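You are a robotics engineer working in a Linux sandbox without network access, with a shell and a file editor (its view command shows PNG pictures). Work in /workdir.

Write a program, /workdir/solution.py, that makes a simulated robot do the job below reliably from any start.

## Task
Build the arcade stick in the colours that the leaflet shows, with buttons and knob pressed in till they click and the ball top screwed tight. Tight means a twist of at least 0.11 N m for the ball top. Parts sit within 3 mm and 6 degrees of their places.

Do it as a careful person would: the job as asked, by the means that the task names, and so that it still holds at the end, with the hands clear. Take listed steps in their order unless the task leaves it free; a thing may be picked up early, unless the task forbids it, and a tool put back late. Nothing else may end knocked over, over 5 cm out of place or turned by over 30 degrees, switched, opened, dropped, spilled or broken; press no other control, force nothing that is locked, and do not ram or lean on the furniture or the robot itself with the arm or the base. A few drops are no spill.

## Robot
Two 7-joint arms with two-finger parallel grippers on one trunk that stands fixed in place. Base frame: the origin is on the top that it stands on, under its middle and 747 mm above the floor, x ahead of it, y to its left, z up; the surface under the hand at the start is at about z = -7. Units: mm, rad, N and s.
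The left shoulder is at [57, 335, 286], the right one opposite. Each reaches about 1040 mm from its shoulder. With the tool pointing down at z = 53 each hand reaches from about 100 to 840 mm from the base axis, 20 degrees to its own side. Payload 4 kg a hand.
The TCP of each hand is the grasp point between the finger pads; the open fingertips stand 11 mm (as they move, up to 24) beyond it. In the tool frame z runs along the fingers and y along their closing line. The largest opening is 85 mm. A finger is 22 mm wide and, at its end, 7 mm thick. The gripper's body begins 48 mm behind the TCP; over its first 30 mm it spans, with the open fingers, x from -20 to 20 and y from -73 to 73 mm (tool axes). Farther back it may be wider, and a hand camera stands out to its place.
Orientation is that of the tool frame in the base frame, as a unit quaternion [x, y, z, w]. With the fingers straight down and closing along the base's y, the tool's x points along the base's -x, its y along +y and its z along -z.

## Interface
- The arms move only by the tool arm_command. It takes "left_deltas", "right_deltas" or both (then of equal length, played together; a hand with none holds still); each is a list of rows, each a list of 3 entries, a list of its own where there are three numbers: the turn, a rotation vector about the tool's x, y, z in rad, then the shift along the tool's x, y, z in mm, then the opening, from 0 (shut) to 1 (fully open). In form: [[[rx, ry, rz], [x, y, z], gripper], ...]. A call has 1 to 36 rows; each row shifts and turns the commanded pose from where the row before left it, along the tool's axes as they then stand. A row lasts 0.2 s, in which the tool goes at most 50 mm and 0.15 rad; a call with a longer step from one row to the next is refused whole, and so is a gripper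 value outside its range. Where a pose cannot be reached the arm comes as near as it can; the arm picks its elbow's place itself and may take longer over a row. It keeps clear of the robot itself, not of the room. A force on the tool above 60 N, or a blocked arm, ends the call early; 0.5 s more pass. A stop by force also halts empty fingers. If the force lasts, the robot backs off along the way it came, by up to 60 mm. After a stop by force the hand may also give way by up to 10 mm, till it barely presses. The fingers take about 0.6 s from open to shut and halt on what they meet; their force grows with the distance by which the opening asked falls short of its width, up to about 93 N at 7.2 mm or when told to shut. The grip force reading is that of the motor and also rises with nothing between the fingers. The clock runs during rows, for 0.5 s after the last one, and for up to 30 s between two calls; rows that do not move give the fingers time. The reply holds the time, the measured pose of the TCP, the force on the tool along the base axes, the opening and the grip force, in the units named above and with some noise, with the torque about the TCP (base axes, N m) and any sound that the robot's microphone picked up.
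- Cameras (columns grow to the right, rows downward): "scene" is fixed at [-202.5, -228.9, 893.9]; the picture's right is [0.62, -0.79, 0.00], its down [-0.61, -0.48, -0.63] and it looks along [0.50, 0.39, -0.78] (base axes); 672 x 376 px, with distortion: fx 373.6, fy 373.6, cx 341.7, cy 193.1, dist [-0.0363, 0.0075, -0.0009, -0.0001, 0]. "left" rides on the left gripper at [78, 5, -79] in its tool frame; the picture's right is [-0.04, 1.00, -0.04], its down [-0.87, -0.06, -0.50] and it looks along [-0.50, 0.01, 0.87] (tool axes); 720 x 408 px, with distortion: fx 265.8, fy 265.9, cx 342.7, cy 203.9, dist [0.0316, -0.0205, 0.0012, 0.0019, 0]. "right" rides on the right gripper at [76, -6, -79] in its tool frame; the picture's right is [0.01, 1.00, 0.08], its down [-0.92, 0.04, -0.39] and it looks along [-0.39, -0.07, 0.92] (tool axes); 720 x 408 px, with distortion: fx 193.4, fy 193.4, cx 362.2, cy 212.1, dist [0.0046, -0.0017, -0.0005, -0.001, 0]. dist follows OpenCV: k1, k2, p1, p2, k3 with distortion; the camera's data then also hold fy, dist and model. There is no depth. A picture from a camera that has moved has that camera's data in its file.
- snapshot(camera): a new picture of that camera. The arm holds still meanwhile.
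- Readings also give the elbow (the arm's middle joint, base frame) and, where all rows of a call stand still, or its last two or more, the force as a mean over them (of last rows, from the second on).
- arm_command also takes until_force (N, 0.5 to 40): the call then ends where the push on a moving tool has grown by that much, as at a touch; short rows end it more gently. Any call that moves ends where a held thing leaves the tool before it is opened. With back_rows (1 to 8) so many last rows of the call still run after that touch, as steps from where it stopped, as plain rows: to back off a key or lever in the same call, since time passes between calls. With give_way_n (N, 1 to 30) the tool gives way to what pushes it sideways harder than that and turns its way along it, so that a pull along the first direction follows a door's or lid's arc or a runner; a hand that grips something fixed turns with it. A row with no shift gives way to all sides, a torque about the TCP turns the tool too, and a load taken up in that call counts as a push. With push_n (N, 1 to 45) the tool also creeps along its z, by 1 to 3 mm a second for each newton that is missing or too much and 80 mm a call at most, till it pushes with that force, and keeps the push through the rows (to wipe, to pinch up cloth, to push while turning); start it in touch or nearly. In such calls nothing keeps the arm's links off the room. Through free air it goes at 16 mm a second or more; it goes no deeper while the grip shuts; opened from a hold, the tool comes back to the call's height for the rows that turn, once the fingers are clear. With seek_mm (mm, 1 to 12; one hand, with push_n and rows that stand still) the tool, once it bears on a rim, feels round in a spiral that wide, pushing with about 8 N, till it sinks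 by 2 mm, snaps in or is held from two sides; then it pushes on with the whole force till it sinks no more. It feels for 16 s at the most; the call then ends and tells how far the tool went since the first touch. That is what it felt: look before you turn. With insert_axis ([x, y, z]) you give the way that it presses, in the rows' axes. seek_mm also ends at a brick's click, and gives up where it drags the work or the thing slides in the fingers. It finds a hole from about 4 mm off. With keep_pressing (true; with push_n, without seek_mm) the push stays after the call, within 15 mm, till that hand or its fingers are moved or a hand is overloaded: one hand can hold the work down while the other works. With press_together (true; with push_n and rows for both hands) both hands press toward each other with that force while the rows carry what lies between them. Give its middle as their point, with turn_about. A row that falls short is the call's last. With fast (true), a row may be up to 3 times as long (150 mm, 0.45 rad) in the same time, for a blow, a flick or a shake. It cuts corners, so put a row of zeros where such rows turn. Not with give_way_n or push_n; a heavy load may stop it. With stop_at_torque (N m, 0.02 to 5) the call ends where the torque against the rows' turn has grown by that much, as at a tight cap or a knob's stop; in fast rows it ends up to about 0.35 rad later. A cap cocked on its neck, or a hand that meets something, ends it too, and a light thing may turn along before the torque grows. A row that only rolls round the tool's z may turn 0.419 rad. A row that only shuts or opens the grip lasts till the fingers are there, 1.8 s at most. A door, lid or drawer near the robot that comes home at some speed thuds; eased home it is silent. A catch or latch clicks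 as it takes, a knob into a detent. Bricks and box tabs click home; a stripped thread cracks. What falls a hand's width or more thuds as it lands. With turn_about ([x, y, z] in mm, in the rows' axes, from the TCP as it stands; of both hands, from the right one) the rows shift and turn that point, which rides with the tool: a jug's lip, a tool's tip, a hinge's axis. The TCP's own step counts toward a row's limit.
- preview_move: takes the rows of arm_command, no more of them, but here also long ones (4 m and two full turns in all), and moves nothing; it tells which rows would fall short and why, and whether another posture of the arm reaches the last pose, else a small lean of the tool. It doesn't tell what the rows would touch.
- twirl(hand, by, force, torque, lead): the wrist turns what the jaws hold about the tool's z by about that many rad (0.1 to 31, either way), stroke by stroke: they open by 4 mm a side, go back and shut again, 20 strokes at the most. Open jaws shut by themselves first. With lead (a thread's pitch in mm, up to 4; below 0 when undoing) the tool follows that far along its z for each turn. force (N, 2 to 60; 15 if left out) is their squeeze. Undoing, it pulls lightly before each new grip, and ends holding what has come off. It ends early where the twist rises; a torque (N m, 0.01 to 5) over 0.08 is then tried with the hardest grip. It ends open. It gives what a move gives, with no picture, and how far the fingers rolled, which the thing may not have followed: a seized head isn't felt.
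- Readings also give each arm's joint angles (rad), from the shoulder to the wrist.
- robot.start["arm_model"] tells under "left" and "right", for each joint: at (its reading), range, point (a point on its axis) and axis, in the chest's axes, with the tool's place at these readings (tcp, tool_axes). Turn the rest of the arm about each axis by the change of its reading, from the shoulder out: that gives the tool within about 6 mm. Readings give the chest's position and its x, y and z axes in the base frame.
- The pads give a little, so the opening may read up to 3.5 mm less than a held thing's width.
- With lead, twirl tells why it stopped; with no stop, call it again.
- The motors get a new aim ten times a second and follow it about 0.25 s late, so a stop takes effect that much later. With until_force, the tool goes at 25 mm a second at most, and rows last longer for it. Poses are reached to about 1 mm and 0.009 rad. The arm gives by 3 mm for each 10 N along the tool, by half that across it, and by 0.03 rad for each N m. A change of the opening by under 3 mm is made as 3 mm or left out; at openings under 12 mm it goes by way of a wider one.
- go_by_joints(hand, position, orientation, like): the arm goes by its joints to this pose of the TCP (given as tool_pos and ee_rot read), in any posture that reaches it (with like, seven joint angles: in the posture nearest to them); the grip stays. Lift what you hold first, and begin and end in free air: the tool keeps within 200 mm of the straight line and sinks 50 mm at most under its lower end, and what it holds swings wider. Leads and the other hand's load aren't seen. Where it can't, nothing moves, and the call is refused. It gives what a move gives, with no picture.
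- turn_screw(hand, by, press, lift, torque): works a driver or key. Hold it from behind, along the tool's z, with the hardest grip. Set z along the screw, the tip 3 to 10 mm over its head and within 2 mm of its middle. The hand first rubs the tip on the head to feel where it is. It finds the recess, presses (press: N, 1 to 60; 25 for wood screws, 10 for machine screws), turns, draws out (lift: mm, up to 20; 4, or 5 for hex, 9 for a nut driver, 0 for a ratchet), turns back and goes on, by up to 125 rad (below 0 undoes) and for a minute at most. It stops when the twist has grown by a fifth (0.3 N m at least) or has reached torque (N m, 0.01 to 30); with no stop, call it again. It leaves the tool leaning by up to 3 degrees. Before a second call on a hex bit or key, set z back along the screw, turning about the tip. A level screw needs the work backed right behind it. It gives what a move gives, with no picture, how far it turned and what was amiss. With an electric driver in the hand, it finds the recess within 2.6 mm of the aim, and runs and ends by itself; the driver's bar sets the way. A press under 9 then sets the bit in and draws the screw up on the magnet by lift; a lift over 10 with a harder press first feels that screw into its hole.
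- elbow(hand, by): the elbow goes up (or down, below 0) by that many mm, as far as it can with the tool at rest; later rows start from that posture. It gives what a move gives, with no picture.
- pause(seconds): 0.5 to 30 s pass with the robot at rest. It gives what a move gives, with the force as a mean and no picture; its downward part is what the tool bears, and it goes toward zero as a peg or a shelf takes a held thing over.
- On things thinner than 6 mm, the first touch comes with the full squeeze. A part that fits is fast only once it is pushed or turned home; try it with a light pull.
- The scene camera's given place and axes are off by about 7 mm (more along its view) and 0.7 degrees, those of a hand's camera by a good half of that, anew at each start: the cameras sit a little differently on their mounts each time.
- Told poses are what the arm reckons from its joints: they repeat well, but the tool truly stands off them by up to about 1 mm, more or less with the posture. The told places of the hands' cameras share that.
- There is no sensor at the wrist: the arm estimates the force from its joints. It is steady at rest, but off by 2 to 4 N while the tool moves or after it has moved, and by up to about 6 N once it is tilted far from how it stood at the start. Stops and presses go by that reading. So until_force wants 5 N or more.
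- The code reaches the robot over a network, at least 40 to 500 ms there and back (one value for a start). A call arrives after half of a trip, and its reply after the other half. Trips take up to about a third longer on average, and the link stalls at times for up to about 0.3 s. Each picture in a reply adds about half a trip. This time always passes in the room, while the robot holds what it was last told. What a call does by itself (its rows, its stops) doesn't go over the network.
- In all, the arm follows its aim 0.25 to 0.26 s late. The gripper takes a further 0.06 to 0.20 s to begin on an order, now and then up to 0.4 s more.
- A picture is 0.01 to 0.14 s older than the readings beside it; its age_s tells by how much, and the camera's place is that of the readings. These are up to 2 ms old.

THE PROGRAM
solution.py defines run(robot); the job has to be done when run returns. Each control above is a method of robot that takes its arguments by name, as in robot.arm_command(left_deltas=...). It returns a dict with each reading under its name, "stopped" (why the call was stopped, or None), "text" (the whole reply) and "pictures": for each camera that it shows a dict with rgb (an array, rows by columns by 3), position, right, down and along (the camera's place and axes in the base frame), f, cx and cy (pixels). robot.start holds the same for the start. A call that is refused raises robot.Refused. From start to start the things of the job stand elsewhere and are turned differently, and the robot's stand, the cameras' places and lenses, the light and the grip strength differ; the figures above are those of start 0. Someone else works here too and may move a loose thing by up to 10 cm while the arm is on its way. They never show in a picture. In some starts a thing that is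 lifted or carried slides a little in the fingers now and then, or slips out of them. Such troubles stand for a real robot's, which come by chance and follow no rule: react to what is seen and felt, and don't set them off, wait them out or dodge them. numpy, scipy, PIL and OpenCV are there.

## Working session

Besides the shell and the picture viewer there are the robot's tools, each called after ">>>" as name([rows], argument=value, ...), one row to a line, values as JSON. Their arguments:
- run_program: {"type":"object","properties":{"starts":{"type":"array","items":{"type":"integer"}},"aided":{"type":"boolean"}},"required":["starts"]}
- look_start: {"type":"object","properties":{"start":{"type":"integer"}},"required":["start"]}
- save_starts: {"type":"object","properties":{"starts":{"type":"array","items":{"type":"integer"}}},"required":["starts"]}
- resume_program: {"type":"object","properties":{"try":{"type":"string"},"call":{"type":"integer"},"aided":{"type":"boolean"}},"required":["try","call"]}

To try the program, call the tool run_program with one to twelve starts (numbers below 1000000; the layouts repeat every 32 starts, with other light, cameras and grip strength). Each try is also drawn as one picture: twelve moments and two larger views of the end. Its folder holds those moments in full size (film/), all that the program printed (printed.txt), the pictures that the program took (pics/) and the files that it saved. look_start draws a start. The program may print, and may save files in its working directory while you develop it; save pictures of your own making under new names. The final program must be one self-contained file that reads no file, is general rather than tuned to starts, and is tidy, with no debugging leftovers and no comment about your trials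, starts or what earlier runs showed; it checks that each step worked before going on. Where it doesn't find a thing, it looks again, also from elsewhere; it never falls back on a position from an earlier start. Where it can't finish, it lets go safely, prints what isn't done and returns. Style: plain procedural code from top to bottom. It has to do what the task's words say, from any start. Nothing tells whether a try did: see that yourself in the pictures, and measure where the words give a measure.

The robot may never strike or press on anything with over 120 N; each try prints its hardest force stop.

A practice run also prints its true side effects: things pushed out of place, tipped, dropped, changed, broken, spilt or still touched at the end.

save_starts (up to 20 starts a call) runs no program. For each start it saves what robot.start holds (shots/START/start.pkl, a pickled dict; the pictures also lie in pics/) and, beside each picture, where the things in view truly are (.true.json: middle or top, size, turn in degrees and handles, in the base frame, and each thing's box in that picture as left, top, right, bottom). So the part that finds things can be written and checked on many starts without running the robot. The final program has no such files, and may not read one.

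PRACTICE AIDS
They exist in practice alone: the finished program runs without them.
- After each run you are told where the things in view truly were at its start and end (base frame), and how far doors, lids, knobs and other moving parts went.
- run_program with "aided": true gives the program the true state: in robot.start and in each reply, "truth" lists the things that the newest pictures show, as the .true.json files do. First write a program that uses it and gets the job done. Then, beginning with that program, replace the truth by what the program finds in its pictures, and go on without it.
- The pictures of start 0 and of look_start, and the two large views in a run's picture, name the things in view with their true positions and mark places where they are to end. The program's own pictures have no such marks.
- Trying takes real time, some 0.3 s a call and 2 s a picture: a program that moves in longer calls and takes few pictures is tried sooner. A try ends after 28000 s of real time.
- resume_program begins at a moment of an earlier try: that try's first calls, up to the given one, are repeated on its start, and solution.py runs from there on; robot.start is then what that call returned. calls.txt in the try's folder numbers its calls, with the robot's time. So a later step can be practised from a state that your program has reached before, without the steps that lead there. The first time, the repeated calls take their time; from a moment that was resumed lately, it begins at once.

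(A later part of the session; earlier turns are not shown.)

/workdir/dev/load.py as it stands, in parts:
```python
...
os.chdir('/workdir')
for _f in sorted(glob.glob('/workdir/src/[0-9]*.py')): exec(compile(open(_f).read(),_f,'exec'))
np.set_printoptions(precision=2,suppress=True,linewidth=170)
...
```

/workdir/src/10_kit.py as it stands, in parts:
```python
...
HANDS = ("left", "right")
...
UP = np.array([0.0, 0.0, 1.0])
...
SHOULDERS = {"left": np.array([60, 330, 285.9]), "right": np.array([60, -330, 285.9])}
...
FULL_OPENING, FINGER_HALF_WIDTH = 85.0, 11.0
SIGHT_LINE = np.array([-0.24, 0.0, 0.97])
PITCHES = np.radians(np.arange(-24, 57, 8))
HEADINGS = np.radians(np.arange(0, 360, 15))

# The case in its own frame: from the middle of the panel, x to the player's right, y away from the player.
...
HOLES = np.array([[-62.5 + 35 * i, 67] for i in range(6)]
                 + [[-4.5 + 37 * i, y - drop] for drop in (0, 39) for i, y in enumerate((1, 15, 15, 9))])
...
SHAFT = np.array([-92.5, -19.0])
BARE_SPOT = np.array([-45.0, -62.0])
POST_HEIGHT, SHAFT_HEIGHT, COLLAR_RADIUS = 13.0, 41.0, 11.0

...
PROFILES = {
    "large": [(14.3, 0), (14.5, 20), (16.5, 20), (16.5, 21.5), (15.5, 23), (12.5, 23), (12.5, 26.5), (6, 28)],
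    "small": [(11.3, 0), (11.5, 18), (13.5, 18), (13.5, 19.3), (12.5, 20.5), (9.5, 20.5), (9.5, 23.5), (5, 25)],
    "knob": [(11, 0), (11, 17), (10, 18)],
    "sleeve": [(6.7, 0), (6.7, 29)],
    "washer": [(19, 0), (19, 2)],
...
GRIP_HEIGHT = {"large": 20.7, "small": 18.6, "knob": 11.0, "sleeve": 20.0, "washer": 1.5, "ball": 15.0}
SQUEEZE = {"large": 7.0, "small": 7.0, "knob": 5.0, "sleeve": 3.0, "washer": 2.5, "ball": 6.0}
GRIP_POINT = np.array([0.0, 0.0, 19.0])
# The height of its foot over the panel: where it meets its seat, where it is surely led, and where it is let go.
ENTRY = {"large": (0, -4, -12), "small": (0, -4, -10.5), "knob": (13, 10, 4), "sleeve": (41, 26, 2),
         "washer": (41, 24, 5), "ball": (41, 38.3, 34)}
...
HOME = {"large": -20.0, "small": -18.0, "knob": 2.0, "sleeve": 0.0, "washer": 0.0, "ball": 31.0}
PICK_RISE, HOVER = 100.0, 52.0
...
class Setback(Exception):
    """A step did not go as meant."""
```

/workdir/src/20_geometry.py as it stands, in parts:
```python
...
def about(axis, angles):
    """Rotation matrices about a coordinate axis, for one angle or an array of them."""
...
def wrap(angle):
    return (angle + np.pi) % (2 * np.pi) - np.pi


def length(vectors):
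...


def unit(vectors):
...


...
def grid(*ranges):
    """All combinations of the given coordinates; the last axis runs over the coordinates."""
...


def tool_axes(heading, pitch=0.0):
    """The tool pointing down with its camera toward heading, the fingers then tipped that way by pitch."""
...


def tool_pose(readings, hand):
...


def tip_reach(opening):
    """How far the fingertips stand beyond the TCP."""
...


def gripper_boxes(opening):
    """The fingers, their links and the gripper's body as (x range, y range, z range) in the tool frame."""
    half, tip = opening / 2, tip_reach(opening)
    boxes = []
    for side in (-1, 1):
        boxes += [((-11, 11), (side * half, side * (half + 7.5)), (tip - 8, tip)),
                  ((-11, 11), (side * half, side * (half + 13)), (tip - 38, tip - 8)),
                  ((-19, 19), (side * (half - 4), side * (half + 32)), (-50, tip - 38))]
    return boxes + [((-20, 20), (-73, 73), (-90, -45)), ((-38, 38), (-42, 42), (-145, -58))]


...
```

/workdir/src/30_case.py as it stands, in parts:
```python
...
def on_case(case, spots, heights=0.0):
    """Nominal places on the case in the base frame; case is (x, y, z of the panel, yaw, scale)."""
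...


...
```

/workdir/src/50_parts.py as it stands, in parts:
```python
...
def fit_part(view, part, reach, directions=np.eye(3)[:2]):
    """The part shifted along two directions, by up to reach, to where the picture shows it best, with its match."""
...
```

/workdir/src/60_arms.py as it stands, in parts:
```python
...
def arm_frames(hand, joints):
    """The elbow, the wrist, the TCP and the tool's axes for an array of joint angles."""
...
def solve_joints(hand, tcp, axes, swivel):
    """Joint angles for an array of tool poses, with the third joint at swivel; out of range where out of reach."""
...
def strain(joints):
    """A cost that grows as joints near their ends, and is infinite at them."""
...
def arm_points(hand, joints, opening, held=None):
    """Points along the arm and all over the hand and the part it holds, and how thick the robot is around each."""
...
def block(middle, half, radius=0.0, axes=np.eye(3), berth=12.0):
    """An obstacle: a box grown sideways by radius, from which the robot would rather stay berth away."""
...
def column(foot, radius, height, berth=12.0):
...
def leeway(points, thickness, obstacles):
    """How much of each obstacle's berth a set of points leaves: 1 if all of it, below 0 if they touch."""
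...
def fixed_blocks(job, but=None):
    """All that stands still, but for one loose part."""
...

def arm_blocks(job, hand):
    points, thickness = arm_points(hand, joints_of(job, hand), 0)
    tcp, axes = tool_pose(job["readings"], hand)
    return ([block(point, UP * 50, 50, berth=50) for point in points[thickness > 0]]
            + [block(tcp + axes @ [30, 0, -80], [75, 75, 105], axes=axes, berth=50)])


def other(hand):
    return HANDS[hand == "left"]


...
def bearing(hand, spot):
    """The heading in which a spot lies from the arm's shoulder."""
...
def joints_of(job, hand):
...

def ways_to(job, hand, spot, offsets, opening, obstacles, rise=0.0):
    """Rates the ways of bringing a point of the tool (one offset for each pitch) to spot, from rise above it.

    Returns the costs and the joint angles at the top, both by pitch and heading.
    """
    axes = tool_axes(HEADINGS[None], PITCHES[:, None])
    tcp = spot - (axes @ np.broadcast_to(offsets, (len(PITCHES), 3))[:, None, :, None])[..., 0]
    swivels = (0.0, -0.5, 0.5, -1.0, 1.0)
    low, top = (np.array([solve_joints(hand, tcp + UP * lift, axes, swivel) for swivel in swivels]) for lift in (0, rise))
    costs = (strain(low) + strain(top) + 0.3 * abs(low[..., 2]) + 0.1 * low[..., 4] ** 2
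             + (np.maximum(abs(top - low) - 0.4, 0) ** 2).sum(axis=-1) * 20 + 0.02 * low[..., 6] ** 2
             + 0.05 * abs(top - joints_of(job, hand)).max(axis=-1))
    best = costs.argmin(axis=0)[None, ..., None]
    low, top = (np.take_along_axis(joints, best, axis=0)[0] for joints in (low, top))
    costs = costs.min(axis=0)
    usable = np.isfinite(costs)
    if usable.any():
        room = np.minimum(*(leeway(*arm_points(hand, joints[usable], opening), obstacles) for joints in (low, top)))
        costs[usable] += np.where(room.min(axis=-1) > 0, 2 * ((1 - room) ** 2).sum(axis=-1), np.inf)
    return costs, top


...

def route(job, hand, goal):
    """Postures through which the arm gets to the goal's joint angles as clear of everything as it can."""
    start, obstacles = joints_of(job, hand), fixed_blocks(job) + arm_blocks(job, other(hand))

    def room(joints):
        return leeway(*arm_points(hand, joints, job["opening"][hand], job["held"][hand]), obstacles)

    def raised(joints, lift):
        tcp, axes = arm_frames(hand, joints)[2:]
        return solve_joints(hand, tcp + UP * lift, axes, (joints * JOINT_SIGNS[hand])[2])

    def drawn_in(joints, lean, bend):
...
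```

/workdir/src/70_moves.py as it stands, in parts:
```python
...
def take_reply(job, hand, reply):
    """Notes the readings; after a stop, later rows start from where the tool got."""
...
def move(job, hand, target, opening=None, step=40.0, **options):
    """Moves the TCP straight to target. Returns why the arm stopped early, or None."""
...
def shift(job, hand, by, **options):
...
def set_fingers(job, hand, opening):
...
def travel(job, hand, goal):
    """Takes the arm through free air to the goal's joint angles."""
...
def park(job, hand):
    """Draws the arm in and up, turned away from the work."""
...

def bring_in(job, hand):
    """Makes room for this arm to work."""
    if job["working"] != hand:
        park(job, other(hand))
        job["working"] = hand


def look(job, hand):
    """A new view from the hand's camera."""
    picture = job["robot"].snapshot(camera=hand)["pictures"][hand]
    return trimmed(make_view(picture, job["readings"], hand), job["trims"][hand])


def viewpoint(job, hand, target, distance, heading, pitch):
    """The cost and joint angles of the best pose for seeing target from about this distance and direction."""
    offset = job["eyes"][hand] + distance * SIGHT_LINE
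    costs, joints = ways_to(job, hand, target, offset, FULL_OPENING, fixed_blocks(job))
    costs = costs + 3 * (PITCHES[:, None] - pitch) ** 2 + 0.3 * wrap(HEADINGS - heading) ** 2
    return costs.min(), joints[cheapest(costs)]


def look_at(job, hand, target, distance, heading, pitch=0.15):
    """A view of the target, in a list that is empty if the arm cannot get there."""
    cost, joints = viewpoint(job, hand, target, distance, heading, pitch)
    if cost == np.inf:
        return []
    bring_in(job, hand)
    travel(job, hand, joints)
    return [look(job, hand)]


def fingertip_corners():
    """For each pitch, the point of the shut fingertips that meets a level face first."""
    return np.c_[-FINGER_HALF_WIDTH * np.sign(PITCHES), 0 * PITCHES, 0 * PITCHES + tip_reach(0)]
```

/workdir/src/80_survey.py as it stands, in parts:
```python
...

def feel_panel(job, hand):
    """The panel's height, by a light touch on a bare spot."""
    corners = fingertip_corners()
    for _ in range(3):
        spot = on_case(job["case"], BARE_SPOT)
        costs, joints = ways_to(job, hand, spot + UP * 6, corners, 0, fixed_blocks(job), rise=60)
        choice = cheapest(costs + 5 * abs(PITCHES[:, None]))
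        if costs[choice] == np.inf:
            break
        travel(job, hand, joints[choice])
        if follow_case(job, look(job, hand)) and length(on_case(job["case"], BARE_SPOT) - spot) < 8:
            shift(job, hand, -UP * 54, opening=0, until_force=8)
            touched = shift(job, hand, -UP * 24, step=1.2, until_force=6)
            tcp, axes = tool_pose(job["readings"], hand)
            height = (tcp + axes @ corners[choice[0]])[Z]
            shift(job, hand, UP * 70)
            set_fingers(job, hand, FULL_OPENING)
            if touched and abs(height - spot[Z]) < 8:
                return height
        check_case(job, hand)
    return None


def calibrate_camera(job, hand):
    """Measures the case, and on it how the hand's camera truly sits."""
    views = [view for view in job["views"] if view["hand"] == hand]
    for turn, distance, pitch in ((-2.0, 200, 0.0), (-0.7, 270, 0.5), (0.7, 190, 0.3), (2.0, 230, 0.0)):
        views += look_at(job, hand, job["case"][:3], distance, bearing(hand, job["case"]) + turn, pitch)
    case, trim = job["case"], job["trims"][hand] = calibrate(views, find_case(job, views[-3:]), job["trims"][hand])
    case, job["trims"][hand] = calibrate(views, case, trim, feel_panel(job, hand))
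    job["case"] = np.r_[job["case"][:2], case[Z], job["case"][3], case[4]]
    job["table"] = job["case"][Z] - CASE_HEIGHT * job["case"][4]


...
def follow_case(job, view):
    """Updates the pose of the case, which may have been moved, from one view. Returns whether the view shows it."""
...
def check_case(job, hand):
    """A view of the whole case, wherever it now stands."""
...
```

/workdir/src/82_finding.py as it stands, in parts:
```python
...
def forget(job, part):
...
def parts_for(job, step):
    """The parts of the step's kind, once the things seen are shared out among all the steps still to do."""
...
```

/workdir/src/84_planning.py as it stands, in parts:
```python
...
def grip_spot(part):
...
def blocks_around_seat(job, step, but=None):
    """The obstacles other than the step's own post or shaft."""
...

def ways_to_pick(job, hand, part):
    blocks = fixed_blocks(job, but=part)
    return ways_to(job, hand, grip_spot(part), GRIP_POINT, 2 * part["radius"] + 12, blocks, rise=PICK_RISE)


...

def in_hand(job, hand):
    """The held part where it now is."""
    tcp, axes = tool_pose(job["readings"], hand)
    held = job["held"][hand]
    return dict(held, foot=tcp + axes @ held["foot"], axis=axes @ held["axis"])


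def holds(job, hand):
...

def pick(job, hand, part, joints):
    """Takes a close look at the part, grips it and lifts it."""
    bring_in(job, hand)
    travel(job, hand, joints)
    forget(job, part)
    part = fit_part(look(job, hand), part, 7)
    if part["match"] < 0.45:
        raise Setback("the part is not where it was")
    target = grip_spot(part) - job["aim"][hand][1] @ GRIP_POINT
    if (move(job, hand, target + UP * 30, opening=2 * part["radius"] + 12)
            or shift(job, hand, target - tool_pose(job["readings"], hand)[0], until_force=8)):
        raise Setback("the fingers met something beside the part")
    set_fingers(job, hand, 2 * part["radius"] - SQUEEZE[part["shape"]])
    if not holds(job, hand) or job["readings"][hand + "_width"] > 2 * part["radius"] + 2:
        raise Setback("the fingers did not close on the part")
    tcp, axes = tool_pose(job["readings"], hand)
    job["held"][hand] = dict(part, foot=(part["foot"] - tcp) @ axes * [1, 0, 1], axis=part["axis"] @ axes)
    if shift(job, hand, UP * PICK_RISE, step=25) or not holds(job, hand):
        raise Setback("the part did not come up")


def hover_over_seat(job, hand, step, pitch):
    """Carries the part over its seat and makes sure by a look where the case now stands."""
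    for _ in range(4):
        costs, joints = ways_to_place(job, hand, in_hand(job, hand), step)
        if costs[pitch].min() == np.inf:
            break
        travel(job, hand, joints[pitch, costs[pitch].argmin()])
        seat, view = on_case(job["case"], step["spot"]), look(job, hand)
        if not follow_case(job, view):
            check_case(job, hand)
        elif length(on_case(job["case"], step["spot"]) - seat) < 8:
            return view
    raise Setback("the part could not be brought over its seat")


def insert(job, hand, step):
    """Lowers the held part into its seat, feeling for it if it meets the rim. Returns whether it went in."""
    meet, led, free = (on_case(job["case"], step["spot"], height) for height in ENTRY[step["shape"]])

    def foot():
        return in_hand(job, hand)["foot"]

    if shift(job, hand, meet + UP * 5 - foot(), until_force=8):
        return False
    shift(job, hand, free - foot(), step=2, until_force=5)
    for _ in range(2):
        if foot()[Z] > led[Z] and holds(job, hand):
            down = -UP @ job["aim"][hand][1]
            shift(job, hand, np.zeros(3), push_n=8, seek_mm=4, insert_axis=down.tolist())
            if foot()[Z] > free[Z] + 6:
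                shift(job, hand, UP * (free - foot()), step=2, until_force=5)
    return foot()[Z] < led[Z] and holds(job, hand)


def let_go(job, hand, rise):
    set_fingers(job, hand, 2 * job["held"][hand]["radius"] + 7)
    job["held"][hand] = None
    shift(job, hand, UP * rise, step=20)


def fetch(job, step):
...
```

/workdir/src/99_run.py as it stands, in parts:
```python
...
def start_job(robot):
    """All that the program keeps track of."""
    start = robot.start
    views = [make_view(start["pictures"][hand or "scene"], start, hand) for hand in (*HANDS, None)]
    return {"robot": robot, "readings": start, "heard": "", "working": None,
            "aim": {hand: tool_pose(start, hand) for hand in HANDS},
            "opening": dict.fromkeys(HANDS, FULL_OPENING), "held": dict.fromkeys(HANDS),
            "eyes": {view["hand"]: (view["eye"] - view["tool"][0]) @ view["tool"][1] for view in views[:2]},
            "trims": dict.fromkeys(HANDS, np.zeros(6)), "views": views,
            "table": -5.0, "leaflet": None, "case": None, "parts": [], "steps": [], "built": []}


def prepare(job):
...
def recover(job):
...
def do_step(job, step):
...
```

```bash
cd /workdir
python3 - <<'EOF'
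def sub(p,a,b,n=1):
    p='/workdir/src/'+p; s=open(p).read(); assert a in s,(p,a); open(p,'w').write(s.replace(a,b))
def between(p,a,b,new):
    p='/workdir/src/'+p; s=open(p).read(); i=s.index(a); j=s.index(b,i) if b else len(s); open(p,'w').write(s[:i]+new+s[j:])
open('/workdir/dev/ed.py','w').write('''def sub(p,a,b):
    p='/workdir/src/'+p; s=open(p).read(); assert a in s,(p,a); open(p,'w').write(s.replace(a,b))
def between(p,a,b,new):
    p='/workdir/src/'+p; s=open(p).read(); i=s.index(a); j=s.index(b,i) if b else len(s); open(p,'w').write(s[:i]+new+s[j:])
''')
sub('10_kit.py','GRIP_POINT = np.array([0.0, 0.0, 19.0])\n','')
sub('10_kit.py','HEADINGS = np.radians(np.arange(0, 360, 15))\n','''HEADINGS = np.radians(np.arange(0, 360, 15))
''')
sub('20_geometry.py','def gripper_boxes','''def grip_point(pitch):
    """The point between the pads that holds a part; it keeps close to their lowest corner."""
    return np.stack(np.broadcast_arrays(-5 * np.sin(2 * pitch), 0.0, tip_reach(0) - 5), axis=-1)


def touch_point(pitch):
    """The point of the shut fingertips that meets a level face first."""
    return np.stack(np.broadcast_arrays(-FINGER_HALF_WIDTH * np.sign(pitch), 0.0, tip_reach(0)), axis=-1)


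def gripper_boxes''')
between('70_moves.py','def fingertip_corners',None,'')
between('60_arms.py','def ways_to','def route','''def ways_to(job, hand, spot, tool_point, opening, obstacles, rise=0.0, pitches=PITCHES, headings=HEADINGS):
    """The ways of bringing a point of the tool to spot, straight down from rise above it.

    tool_point gives that point for a pitch. Each way has a cost and the joint angles at its top.
    """
    pitch, heading = grid(pitches, headings).reshape(-1, 2).T
    axes = tool_axes(heading, pitch)
    tcp = spot - (axes @ tool_point(pitch)[..., None])[..., 0]
    low, top = (np.array([solve_joints(hand, tcp + UP * lift, axes, swivel) for swivel in SWIVELS]) for lift in (0, rise))
    costs = strain(low) + strain(top) + 20 * (np.maximum(abs(top - low) - 0.4, 0) ** 2).sum(axis=-1)
    costs += low ** 2 @ [0, 0, 0.4, 0, 0.1, 0, 0.02] + 0.05 * abs(top - joints_of(job, hand)).max(axis=-1)
    usable = np.flatnonzero(np.isfinite(costs.min(axis=0)))
    costs, low, top = (values[costs.argmin(axis=0)[usable], usable] for values in (costs, low, top))
    idle_arm = column(SHOULDERS[other(hand)] - UP * 60, 80 + job["caution"], 500, 25)
    room = np.minimum(*(leeway(*arm_points(hand, joints, opening), obstacles + [idle_arm]) for joints in (low, top)))
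    costs += 2 * ((1 - room) ** 2).sum(axis=-1) + 0.5 * (hand != job["working"])
    return [{"hand": hand, "cost": costs[i], "joints": top[i], "pitch": pitch[way], "heading": heading[way]}
            for i, way in enumerate(usable) if room[i].min() > 0]


def cheapest(ways, surcharge=lambda way: 0):
    if not ways:
        raise Setback("no arm can get there")
    return min(ways, key=lambda way: way["cost"] + surcharge(way))


def slant(way):
    """The cost of not coming straight down; it is higher with the camera underneath."""
    return max(3 * way["pitch"], -7 * way["pitch"])


''')
sub('10_kit.py','PITCHES =','SWIVELS = (0.0, -0.5, 0.5, -1.0, 1.0)\nPITCHES =')
between('70_moves.py','def viewpoint',None,'''def look_at(job, hand, target, distance, heading, pitch=0.15):
    """A view of the target from about this distance and side, in a list that is empty if the arm cannot get there."""
    focus = job["eyes"][hand] + distance * SIGHT_LINE
    ways = ways_to(job, hand, target, lambda _: focus, FULL_OPENING, fixed_blocks(job))
    if not ways:
        return []
    go(job, cheapest(ways, lambda way: 3 * (way["pitch"] - pitch) ** 2 + 0.3 * wrap(way["heading"] - heading) ** 2))
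    return [look(job, hand)]


''')
between('70_moves.py','def bring_in','def look(','''def go(job, way):
    """Takes an arm to the top of a way, with the other arm parked. Returns its hand."""
    hand = way["hand"]
    if job["working"] != hand:
        park(job, other(hand))
        job["working"] = hand
    travel(job, hand, way["joints"])
    return hand


def tcp_for(way, tool_point, spot):
    """Where the TCP has to be for a point of the tool to be at spot."""
    return spot - tool_axes(way["heading"], way["pitch"]) @ tool_point(way["pitch"])


''')
between('80_survey.py','def feel_panel','def calibrate_camera','''def feel_panel(job, hand):
    """The panel's height by a light touch on a bare spot, or None."""
    for _ in range(3):
        spot = on_case(job["case"], BARE_SPOT)
        ways = ways_to(job, hand, spot + UP * 6, touch_point, 0, fixed_blocks(job), rise=60)
        if not ways:
            break
        way = cheapest(ways, slant)
        if follow_case(job, look(job, go(job, way))) and length(on_case(job["case"], BARE_SPOT) - spot) < 8:
            shift(job, hand, -UP * 54, opening=0, until_force=8)
            touched = shift(job, hand, -UP * 24, step=1.2, until_force=6)
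            above = (tool_pose(job["readings"], hand)[0] - tcp_for(way, touch_point, spot))[Z]
            shift(job, hand, UP * 70)
            set_fingers(job, hand, FULL_OPENING)
            if touched and abs(above) < 8:
                return spot[Z] + above
        check_case(job, hand)
    return None


''')
between('84_planning.py','def ways_to_pick','def in_hand','''def ways_to_pick(job, hand, part, **choices):
    blocks = fixed_blocks(job, but=part)
    return ways_to(job, hand, grip_spot(part), grip_point, 2 * part["radius"] + 12, blocks, PICK_RISE, **choices)


def ways_to_place(job, hand, part, step, **choices):
    """The ways of putting the part into the step's seat; the camera should be over the panel rather than beside it."""
    case, led = job["case"], ENTRY[part["shape"]][1] - 2
    spot = on_case(case, step["spot"], led + GRIP_HEIGHT[part["shape"]])
    blocks = blocks_around_seat(job, step, part)
    ways = ways_to(job, hand, spot, grip_point, 2 * part["radius"] + 8, blocks, HOVER - led, **choices)
    inward = (on_case(case, HOLES.mean(axis=0)) - spot) * [1, 1, 0]
    return [dict(way, cost=way["cost"] + (length(inward) - inward @ about(Z, way["heading"])[:, X]) / 120) for way in ways]


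def plan_transfer(job, step, parts):
    """The best way of taking one of the parts such that the same grip can put it in."""
    ways = []
    for hand in HANDS:
        placings = sorted(ways_to_place(job, hand, parts[0], step), key=lambda way: -way["cost"])
        place_costs = {way["pitch"]: way["cost"] for way in placings}
        ways += [dict(way, part=part, cost=way["cost"] + place_costs[way["pitch"]])
                 for part in parts for way in ways_to_pick(job, hand, part) if way["pitch"] in place_costs]
    return cheapest(ways, slant)


''')
between('84_planning.py','def pick(','    forget(job','''def pick(job, way):
    """Takes a close look at the way's part, grips it and lifts it."""
    hand, part = go(job, way), way["part"]
''')
sub('84_planning.py','grip_spot(part) - job["aim"][hand][1] @ GRIP_POINT','tcp_for(way, grip_point, grip_spot(part))')
sub('84_planning.py','job["readings"][hand + "_width"] > 2 * part["radius"] + 2','abs(job["readings"][hand + "_width"] + 0.5 - 2 * part["radius"]) > 2.2')
between('84_planning.py','def hover_over_seat',None,'''def hover_over_seat(job, hand, step, pitch):
    """Carries the part over its seat, and sees where the case now stands and how the part sits in the fingers."""
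    for _ in range(4):
        go(job, cheapest(ways_to_place(job, hand, in_hand(job, hand), step, pitches=[pitch])))
        seat, view = on_case(job["case"], step["spot"]), look(job, hand)
        if not follow_case(job, view):
            check_case(job, hand)
        elif length(on_case(job["case"], step["spot"]) - seat) < 8:
            part = in_hand(job, hand)
            seen = fit_part(view, part, 4)
            if seen["match"] > 0.5:
                job["held"][hand]["foot"] += 0.7 * (seen["foot"] - part["foot"]) @ view["tool"][1]
            return
    raise Setback("the part could not be brought over its seat")


def insert(job, hand, step):
    """Lowers the held part into its seat, feeling for it if it meets the rim. Returns whether it went in."""
    meet, led, free = (on_case(job["case"], step["spot"], height) for height in ENTRY[step["shape"]])

    def foot():
        return in_hand(job, hand)["foot"]

    if shift(job, hand, meet + UP * 5 - foot(), until_force=8):
        return False
    shift(job, hand, free - foot(), step=2, until_force=9)
    if foot()[Z] > led[Z] and holds(job, hand):
        shift(job, hand, np.zeros(3), push_n=8, seek_mm=3, insert_axis=(-UP @ job["aim"][hand][1]).tolist())
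    return foot()[Z] < led[Z] and holds(job, hand)


def let_go(job, hand, rise):
    set_fingers(job, hand, 2 * job["held"][hand]["radius"] + 7)
    job["held"][hand] = None
    shift(job, hand, UP * rise, step=20)


def fetch(job, step):
    """Brings a part of the step's kind into its seat."""
    way = plan_transfer(job, step, parts_for(job, step))
    hand = way["hand"]
    pick(job, way)
    for _ in range(3):
        hover_over_seat(job, hand, step, way["pitch"])
        job["heard"] = ""
        if insert(job, hand, step):
            return let_go(job, hand, 55)
        shift(job, hand, UP * HOVER)
        if not holds(job, hand):
            break
    raise Setback("the part did not go into its seat")


def come_over_seat(job, step, find_way):
    """Takes an empty hand to the top of the way that find_way picks, following the case if it has been moved."""
    for _ in range(4):
        way, seat = find_way(job, step), on_case(job["case"], step["spot"])
        if not follow_case(job, look(job, go(job, way))):
            check_case(job, way["hand"])
        elif length(on_case(job["case"], step["spot"]) - seat) < 8:
            return way
    raise Setback("the hand could not be brought over the part")


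def top_when_home(job, step):
    return on_case(job["case"], step["spot"], HOME[step["shape"]] + PROFILES[step["shape"]][-1][1])


def way_to_press(job, step):
    top, blocks = top_when_home(job, step) + UP * 3, blocks_around_seat(job, step)
    return cheapest([way for hand in HANDS for way in ways_to(job, hand, top, touch_point, 0, blocks, rise=45)], slant)


def press_home(job, step):
    """Presses on the part with the shut fingertips until it clicks."""
    way = come_over_seat(job, step, way_to_press)
    hand, target = way["hand"], tcp_for(way, touch_point, top_when_home(job, step))
    for force in (25, 40):
        move(job, hand, target + UP * 16, opening=0, step=8)
        move(job, hand, target - UP * 24, step=2, until_force=force)
        if "snap" in job["heard"]:
            break
    move(job, hand, target + UP * 20)
    move(job, hand, target + UP * 60, opening=FULL_OPENING)
    if "snap" not in job["heard"]:
        raise Setback("the part did not click")


def ball_spot(job):
    return on_case(job["case"], SHAFT, ENTRY["ball"][2] + 1 + GRIP_HEIGHT["ball"])


def way_to_screw(job, step):
    """The way for one hand to the ball, with a way for the other to hold the far end of the case, if there is one."""
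    ways, spot = [], ball_spot(job)
    for hand in HANDS:
        upright = ways_to(job, hand, spot, grip_point, 50, blocks_around_seat(job, step), rise=45, pitches=[0.0])
        if upright:
            way = cheapest(upright)
            blocks = fixed_blocks(job) + arm_blocks(hand, way["joints"])[:-1] + [column(spot + UP * 60, 125, 400, 40)]
            steadying = [dict(each, spot=rest) for rest in FAR_END for each in
                         ways_to(job, other(hand), on_case(job["case"], rest, 6), touch_point, 0, blocks, rise=60)]
            steady = cheapest(steadying, slant) if steadying else None
            ways.append(dict(way, steady=steady, cost=way["cost"] + (steady["cost"] if steady else 20)))
    return cheapest(ways)


def steady_case(job, way):
    """Rests the shut fingers on the panel, so that the case cannot turn with the ball."""
    hand, target = way["hand"], tcp_for(way, touch_point, on_case(job["case"], way["spot"]))
    set_fingers(job, hand, 0)
    travel(job, hand, way["joints"])
    move(job, hand, target + UP * 8, until_force=8)
    move(job, hand, target - UP * 10, step=2, until_force=6)
    shift(job, hand, np.zeros(3), push_n=8, keep_pressing=True)


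def screw_tight(job, step):
    """Turns the ball top down until its twist has risen well past tight."""
    way = come_over_seat(job, step, way_to_screw)
    hand = way["hand"]
    if way["steady"]:
        steady_case(job, way["steady"])
        follow_case(job, look(job, hand))
    move(job, hand, tcp_for(way, grip_point, ball_spot(job)), opening=50, until_force=8)
    for _ in range(4):
        reply = job["robot"].twirl(hand=hand, by=20, force=20, torque=0.16, lead=1.0)
        take_reply(job, hand, reply)
        if reply["stopped"]:
            break
    job["aim"] = {each: tool_pose(reply, each) for each in HANDS}
    set_fingers(job, hand, 60)
    shift(job, hand, UP * 70)
    if way["steady"]:
        shift(job, other(hand), UP * 90)
        park(job, other(hand))


''')
sub('10_kit.py','POST_HEIGHT, SHAFT','FAR_END = np.array([[120.0, -75.0], [131.0, 35.0], [75.0, -72.0]])\nPOST_HEIGHT, SHAFT')
between('60_arms.py','def arm_blocks','def other','''def arm_blocks(hand, joints):
    """An arm as obstacles; the last is its hand."""
    points, thickness = arm_points(hand, joints, 0)
    tcp, axes = arm_frames(hand, joints)[2:]
    return ([block(point, UP * 60, 70, berth=50) for point in points[thickness > 0]]
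            + [block(tcp + axes @ [30, 0, -80], [75, 75, 105], axes=axes, berth=50)])


''')
sub('60_arms.py','''    start, obstacles = joints_of(job, hand), fixed_blocks(job) + arm_blocks(job, other(hand))
''','''    start = joints_of(job, hand)
    obstacles = fixed_blocks(job) + arm_blocks(other(hand), joints_of(job, other(hand)))
''')
sub('99_run.py','"working": None,','"working": None, "caution": 0.0,')
EOF
cat > dev/exp_drop.py <<'EOF'
def _run(robot):
    import pickle
    job = start_job(robot); prepare(job); rng = np.random.default_rng(int(abs(job['case'][0]) * 10)); D = []
    for i, step in enumerate(job['steps']):
        try:
            if step['place'] in (0, 1, 2, 6, 7):
                do_step(job, step); continue
            way = plan_transfer(job, step, parts_for(job, step)); hand = way['hand']; pick(job, way)
            goal = cheapest(ways_to_place(job, hand, in_hand(job, hand), step, pitches=[way['pitch']]))['joints']
            f = rng.uniform(0.1, 0.95); q = joints_of(job, hand) * (1 - f) + goal * f
            travel(job, hand, q)
            d = unit((arm_frames(hand, goal)[2] - job['aim'][hand][0]) * [1, 1, 0]) * 36
            shift(job, hand, d, opening=2 * way['part']['radius'] + 3, step=12.1); job['held'][hand] = None
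            spot = job['aim'][hand][0].copy(); set_fingers(job, hand, 85); n0 = len(robot.calls); spot[2] = job['table'] + 25
            for turn in (-1.5, 0, 1.5):
                look_at(job, hand, spot, 270, bearing(hand, spot) + turn, 0.75)
            D.append((step, spot, n0, len(robot.calls), list(job['built']))); pickle.dump(D, open('drops.pkl', 'wb'))
        except Setback as e:
            print(step['place'], e); recover(job)
EOF
dev/build.sh dev/exp_drop.py
```

```text
1354 solution.py
```

>>> run_program(starts=[1,6,12,20], aided=true)

```text
start 1: the program ran to its end; ended at 981 s after 364 calls; force stops 0; side effects: none; picture: runs/012_start1/film.png
truly, at the start (base frame, mm): arcade stick case middle [332.0, -158.0, 44.0], turned 74.0 degrees; shaft sleeve middle [393.0, -453.0, 12.0], turned -115.0 degrees; dust washer middle [322.0, -429.0, 19.0], turned 90.0 degrees; large red button middle [385.0, 91.0, 12.0], turned -12.0 degrees; large yellow button middle [150.0, 185.0, 12.0], turned -144.0 degrees; large green button middle [532.0, 139.0, 12.0], turned -24.0 degrees; large blue button middle [447.0, 174.0, 12.0], turned 45.0 degrees; large blue button middle [35.0, -111.0, 12.0], turned 143.0 degrees; large green button middle [145.0, 110.0, 12.0], turned -174.0 degrees; large yellow button middle [160.0, -69.0, 12.0], turned 156.0 degrees; large red button middle [279.0, 52.0, 12.0], turned -59.0 degrees; small orange button middle [139.0, -502.0, 10.0], turned -84.0 degrees; small black button middle [104.0, -133.0, 10.0], turned 163.0 degrees; small black button middle [-44.0, -387.0, 10.0], turned 9.0 degrees; small black button middle [8.0, -221.0, 10.0], turned 82.0 degrees; small black button middle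 [233.0, -460.0, 10.0], turned 79.0 degrees
truly, at the end (base frame, mm): 
3 the left arm has no clear way
4 the left arm has no clear way
5 the left arm has no clear way
10 the left arm has no clear way

start 6: the program ran to its end; ended at 970 s after 381 calls; force stops 0; side effects: none; picture: runs/012_start6/film.png
truly, at the start (base frame, mm): arcade stick case middle [350.0, -118.0, 41.0], turned -88.0 degrees; shaft sleeve middle [176.0, -227.0, 10.0], turned 147.0 degrees; dust washer middle [411.0, -367.0, 16.0], turned 78.0 degrees; large red button middle [221.0, -290.0, 9.0], turned 163.0 degrees; large yellow button middle [200.0, 146.0, 9.0], turned 100.0 degrees; large green button middle [192.0, -460.0, 9.0], turned -151.0 degrees; large blue button middle [480.0, -58.0, 9.0], turned -161.0 degrees; large blue button middle [235.0, -396.0, 9.0], turned -70.0 degrees; large green button middle [493.0, -282.0, 9.0], turned 128.0 degrees; large yellow button middle [279.0, -529.0, 9.0], turned 92.0 degrees; large red button middle [300.0, 196.0, 9.0], turned -172.0 degrees; small orange button middle [162.0, -102.0, 8.0], turned 164.0 degrees; small black button middle [101.0, 194.0, 8.0], turned 164.0 degrees; small black button middle [455.0, 211.0, 8.0], turned -70.0 degrees; small black button middle [102.0, -194.0, 8.0], turned -15.0 degrees; small black button middle [468.0, -388.0, 8.0], turned -140.0 degrees
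truly, at the end (base frame, mm): arcade stick case middle [350.0, -118.0, 41.0], turned -88.0 degrees; shaft sleeve middle [323.0, -43.0, 60.0], turned 77.0 degrees; dust washer middle [386.0, -127.0, 48.0], turned 21.0 degrees; large red button middle [294.0, -249.0, 60.0], turned -165.0 degrees; large yellow button middle [367.0, -151.0, 40.0], turned -78.0 degrees; large green button middle [467.0, -518.0, 11.0], turned 84.0 degrees; large blue button middle [463.0, -23.0, 11.0], turned 6.0 degrees; large blue button middle [353.0, -324.0, 9.0], turned 180.0 degrees; large green button middle [366.0, -186.0, 53.0], turned -130.0 degrees; large yellow button middle [312.0, -522.0, 11.0], turned 104.0 degrees; large red button middle [352.0, -114.0, 40.0], turned 35.0 degrees; small orange button middle [417.0, -54.0, 41.0], turned 101.0 degrees; small black button middle [227.0, 116.0, 8.0], turned -74.0 degrees; small black button middle [418.0, -89.0, 41.0], turned -131.0 degrees; small black button middle [419.0, -125.0, 41.0], turned 175.0 degrees; small black button middle [481.0, -543.0, 8.0], turned -10.0 degrees
7 the fingers met something beside the part
ball the part is not where it was

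start 12: the program ran to its end; ended at 911 s after 354 calls; force stops 0; side effects: none; picture: runs/012_start12/film.png
truly, at the start (base frame, mm): arcade stick case middle [300.0, 12.0, 37.0], turned -92.0 degrees; shaft sleeve middle [431.0, 172.0, 7.0], turned 153.0 degrees; dust washer middle [361.0, -292.0, 13.0], turned 84.0 degrees; large red button middle [131.0, 9.0, 6.0], turned -55.0 degrees; large yellow button middle [402.0, 224.0, 6.0], turned -180.0 degrees; large green button middle [421.0, 298.0, 6.0], turned 30.0 degrees; large blue button middle [163.0, 156.0, 6.0], turned 178.0 degrees; large blue button middle [398.0, 450.0, 6.0], turned -24.0 degrees; large green button middle [267.0, 273.0, 6.0], turned 124.0 degrees; large yellow button middle [323.0, 430.0, 6.0], turned 123.0 degrees; large red button middle [36.0, 232.0, 6.0], turned -36.0 degrees; small orange button middle [443.0, -61.0, 5.0], turned 111.0 degrees; small black button middle [550.0, -301.0, 5.0], turned 146.0 degrees; small black button middle [243.0, -171.0, 5.0], turned -149.0 degrees; small black button middle [118.0, -173.0, 5.0], turned -72.0 degrees; small black button middle [162.0, -71.0, 5.0], turned 89.0 degrees
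truly, at the end (base frame, mm): 
5 the fingers met something beside the part
11 the part is not where it was
sleeve the part is not where it was
washer the part is not where it was

start 20: the program ran to its end; ended at 897 s after 352 calls; force stops 0; side effects: none; picture: runs/012_start20/film.png
truly, at the start (base frame, mm): arcade stick case middle [274.0, -92.0, 42.0], turned -90.0 degrees; shaft sleeve middle [413.0, -104.0, 13.0], turned 40.0 degrees; dust washer middle [288.0, -331.0, 19.0], turned 92.0 degrees; large red button middle [148.0, 120.0, 12.0], turned -2.0 degrees; large yellow button middle [507.0, 233.0, 12.0], turned 141.0 degrees; large green button middle [214.0, 252.0, 12.0], turned 80.0 degrees; large blue button middle [318.0, 107.0, 12.0], turned -149.0 degrees; large blue button middle [338.0, 201.0, 12.0], turned -132.0 degrees; large green button middle [452.0, -5.0, 12.0], turned 18.0 degrees; large yellow button middle [233.0, 160.0, 12.0], turned -148.0 degrees; large red button middle [267.0, 323.0, 12.0], turned -154.0 degrees; small orange button middle [431.0, -158.0, 11.0], turned 96.0 degrees; small black button middle [433.0, -235.0, 11.0], turned 147.0 degrees; small black button middle [396.0, -456.0, 11.0], turned 11.0 degrees; small black button middle [99.0, -408.0, 11.0], turned 111.0 degrees; small black button middle [178.0, -481.0, 11.0], turned -33.0 degrees
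truly, at the end (base frame, mm): arcade stick case middle [304.0, -88.0, 42.0], turned -95.0 degrees; shaft sleeve middle [413.0, -104.0, 13.0], turned 40.0 degrees; dust washer middle [312.0, -55.0, 49.0], turned 85.0 degrees; large red button middle [216.0, -44.0, 59.0], turned -43.0 degrees; large yellow button middle [490.0, 74.0, 14.0], turned -120.0 degrees; large green button middle [160.0, 93.0, 12.0], turned 66.0 degrees; large blue button middle [119.0, 304.0, 14.0], turned 8.0 degrees; large blue button middle [345.0, 223.0, 12.0], turned -135.0 degrees; large green button middle [451.0, -5.0, 12.0], turned 18.0 degrees; large yellow button middle [317.0, -120.0, 41.0], turned 119.0 degrees; large red button middle [306.0, -84.0, 41.0], turned 86.0 degrees; small orange button middle [373.0, -34.0, 42.0], turned -8.0 degrees; small black button middle [370.0, -67.0, 42.0], turned 103.0 degrees; small black button middle [368.0, -100.0, 42.0], turned -65.0 degrees; small black button middle [354.0, -281.0, 11.0], turned 107.0 degrees; small black button middle [212.0, -423.0, 11.0], turned 77.0 degrees
10 the part is not where it was
11 the fingers did not close on the part
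sleeve no arm can get there
```

```bash
cd /workdir && ls && wc -l src/*.py && cat dev/build.sh
```

```text
dev
pics
runs
shots
solution.py
src
start0
   74 src/10_kit.py
  168 src/20_geometry.py
   96 src/30_case.py
   84 src/40_leaflet.py
  101 src/50_parts.py
  204 src/60_arms.py
   84 src/70_moves.py
  118 src/80_survey.py
   78 src/82_finding.py
  207 src/84_planning.py
   60 src/99_run.py
 1274 total
#!/bin/bash
# build.sh [final]
cd /workdir
cat src/[0-9]*.py > solution.py
if [ "$1" != final ]; then echo "TRACED = '$(cat dev/traced.txt | tr '\n' ' ')'" >> solution.py; cat dev/tail.py >> solution.py; [ -n "$1" ] && cat $1 >> solution.py; fi
python3 -m pyflakes solution.py 2>/dev/null | head; python3 -c "import ast;ast.parse(open('solution.py').read())"; wc -l solution.py
```

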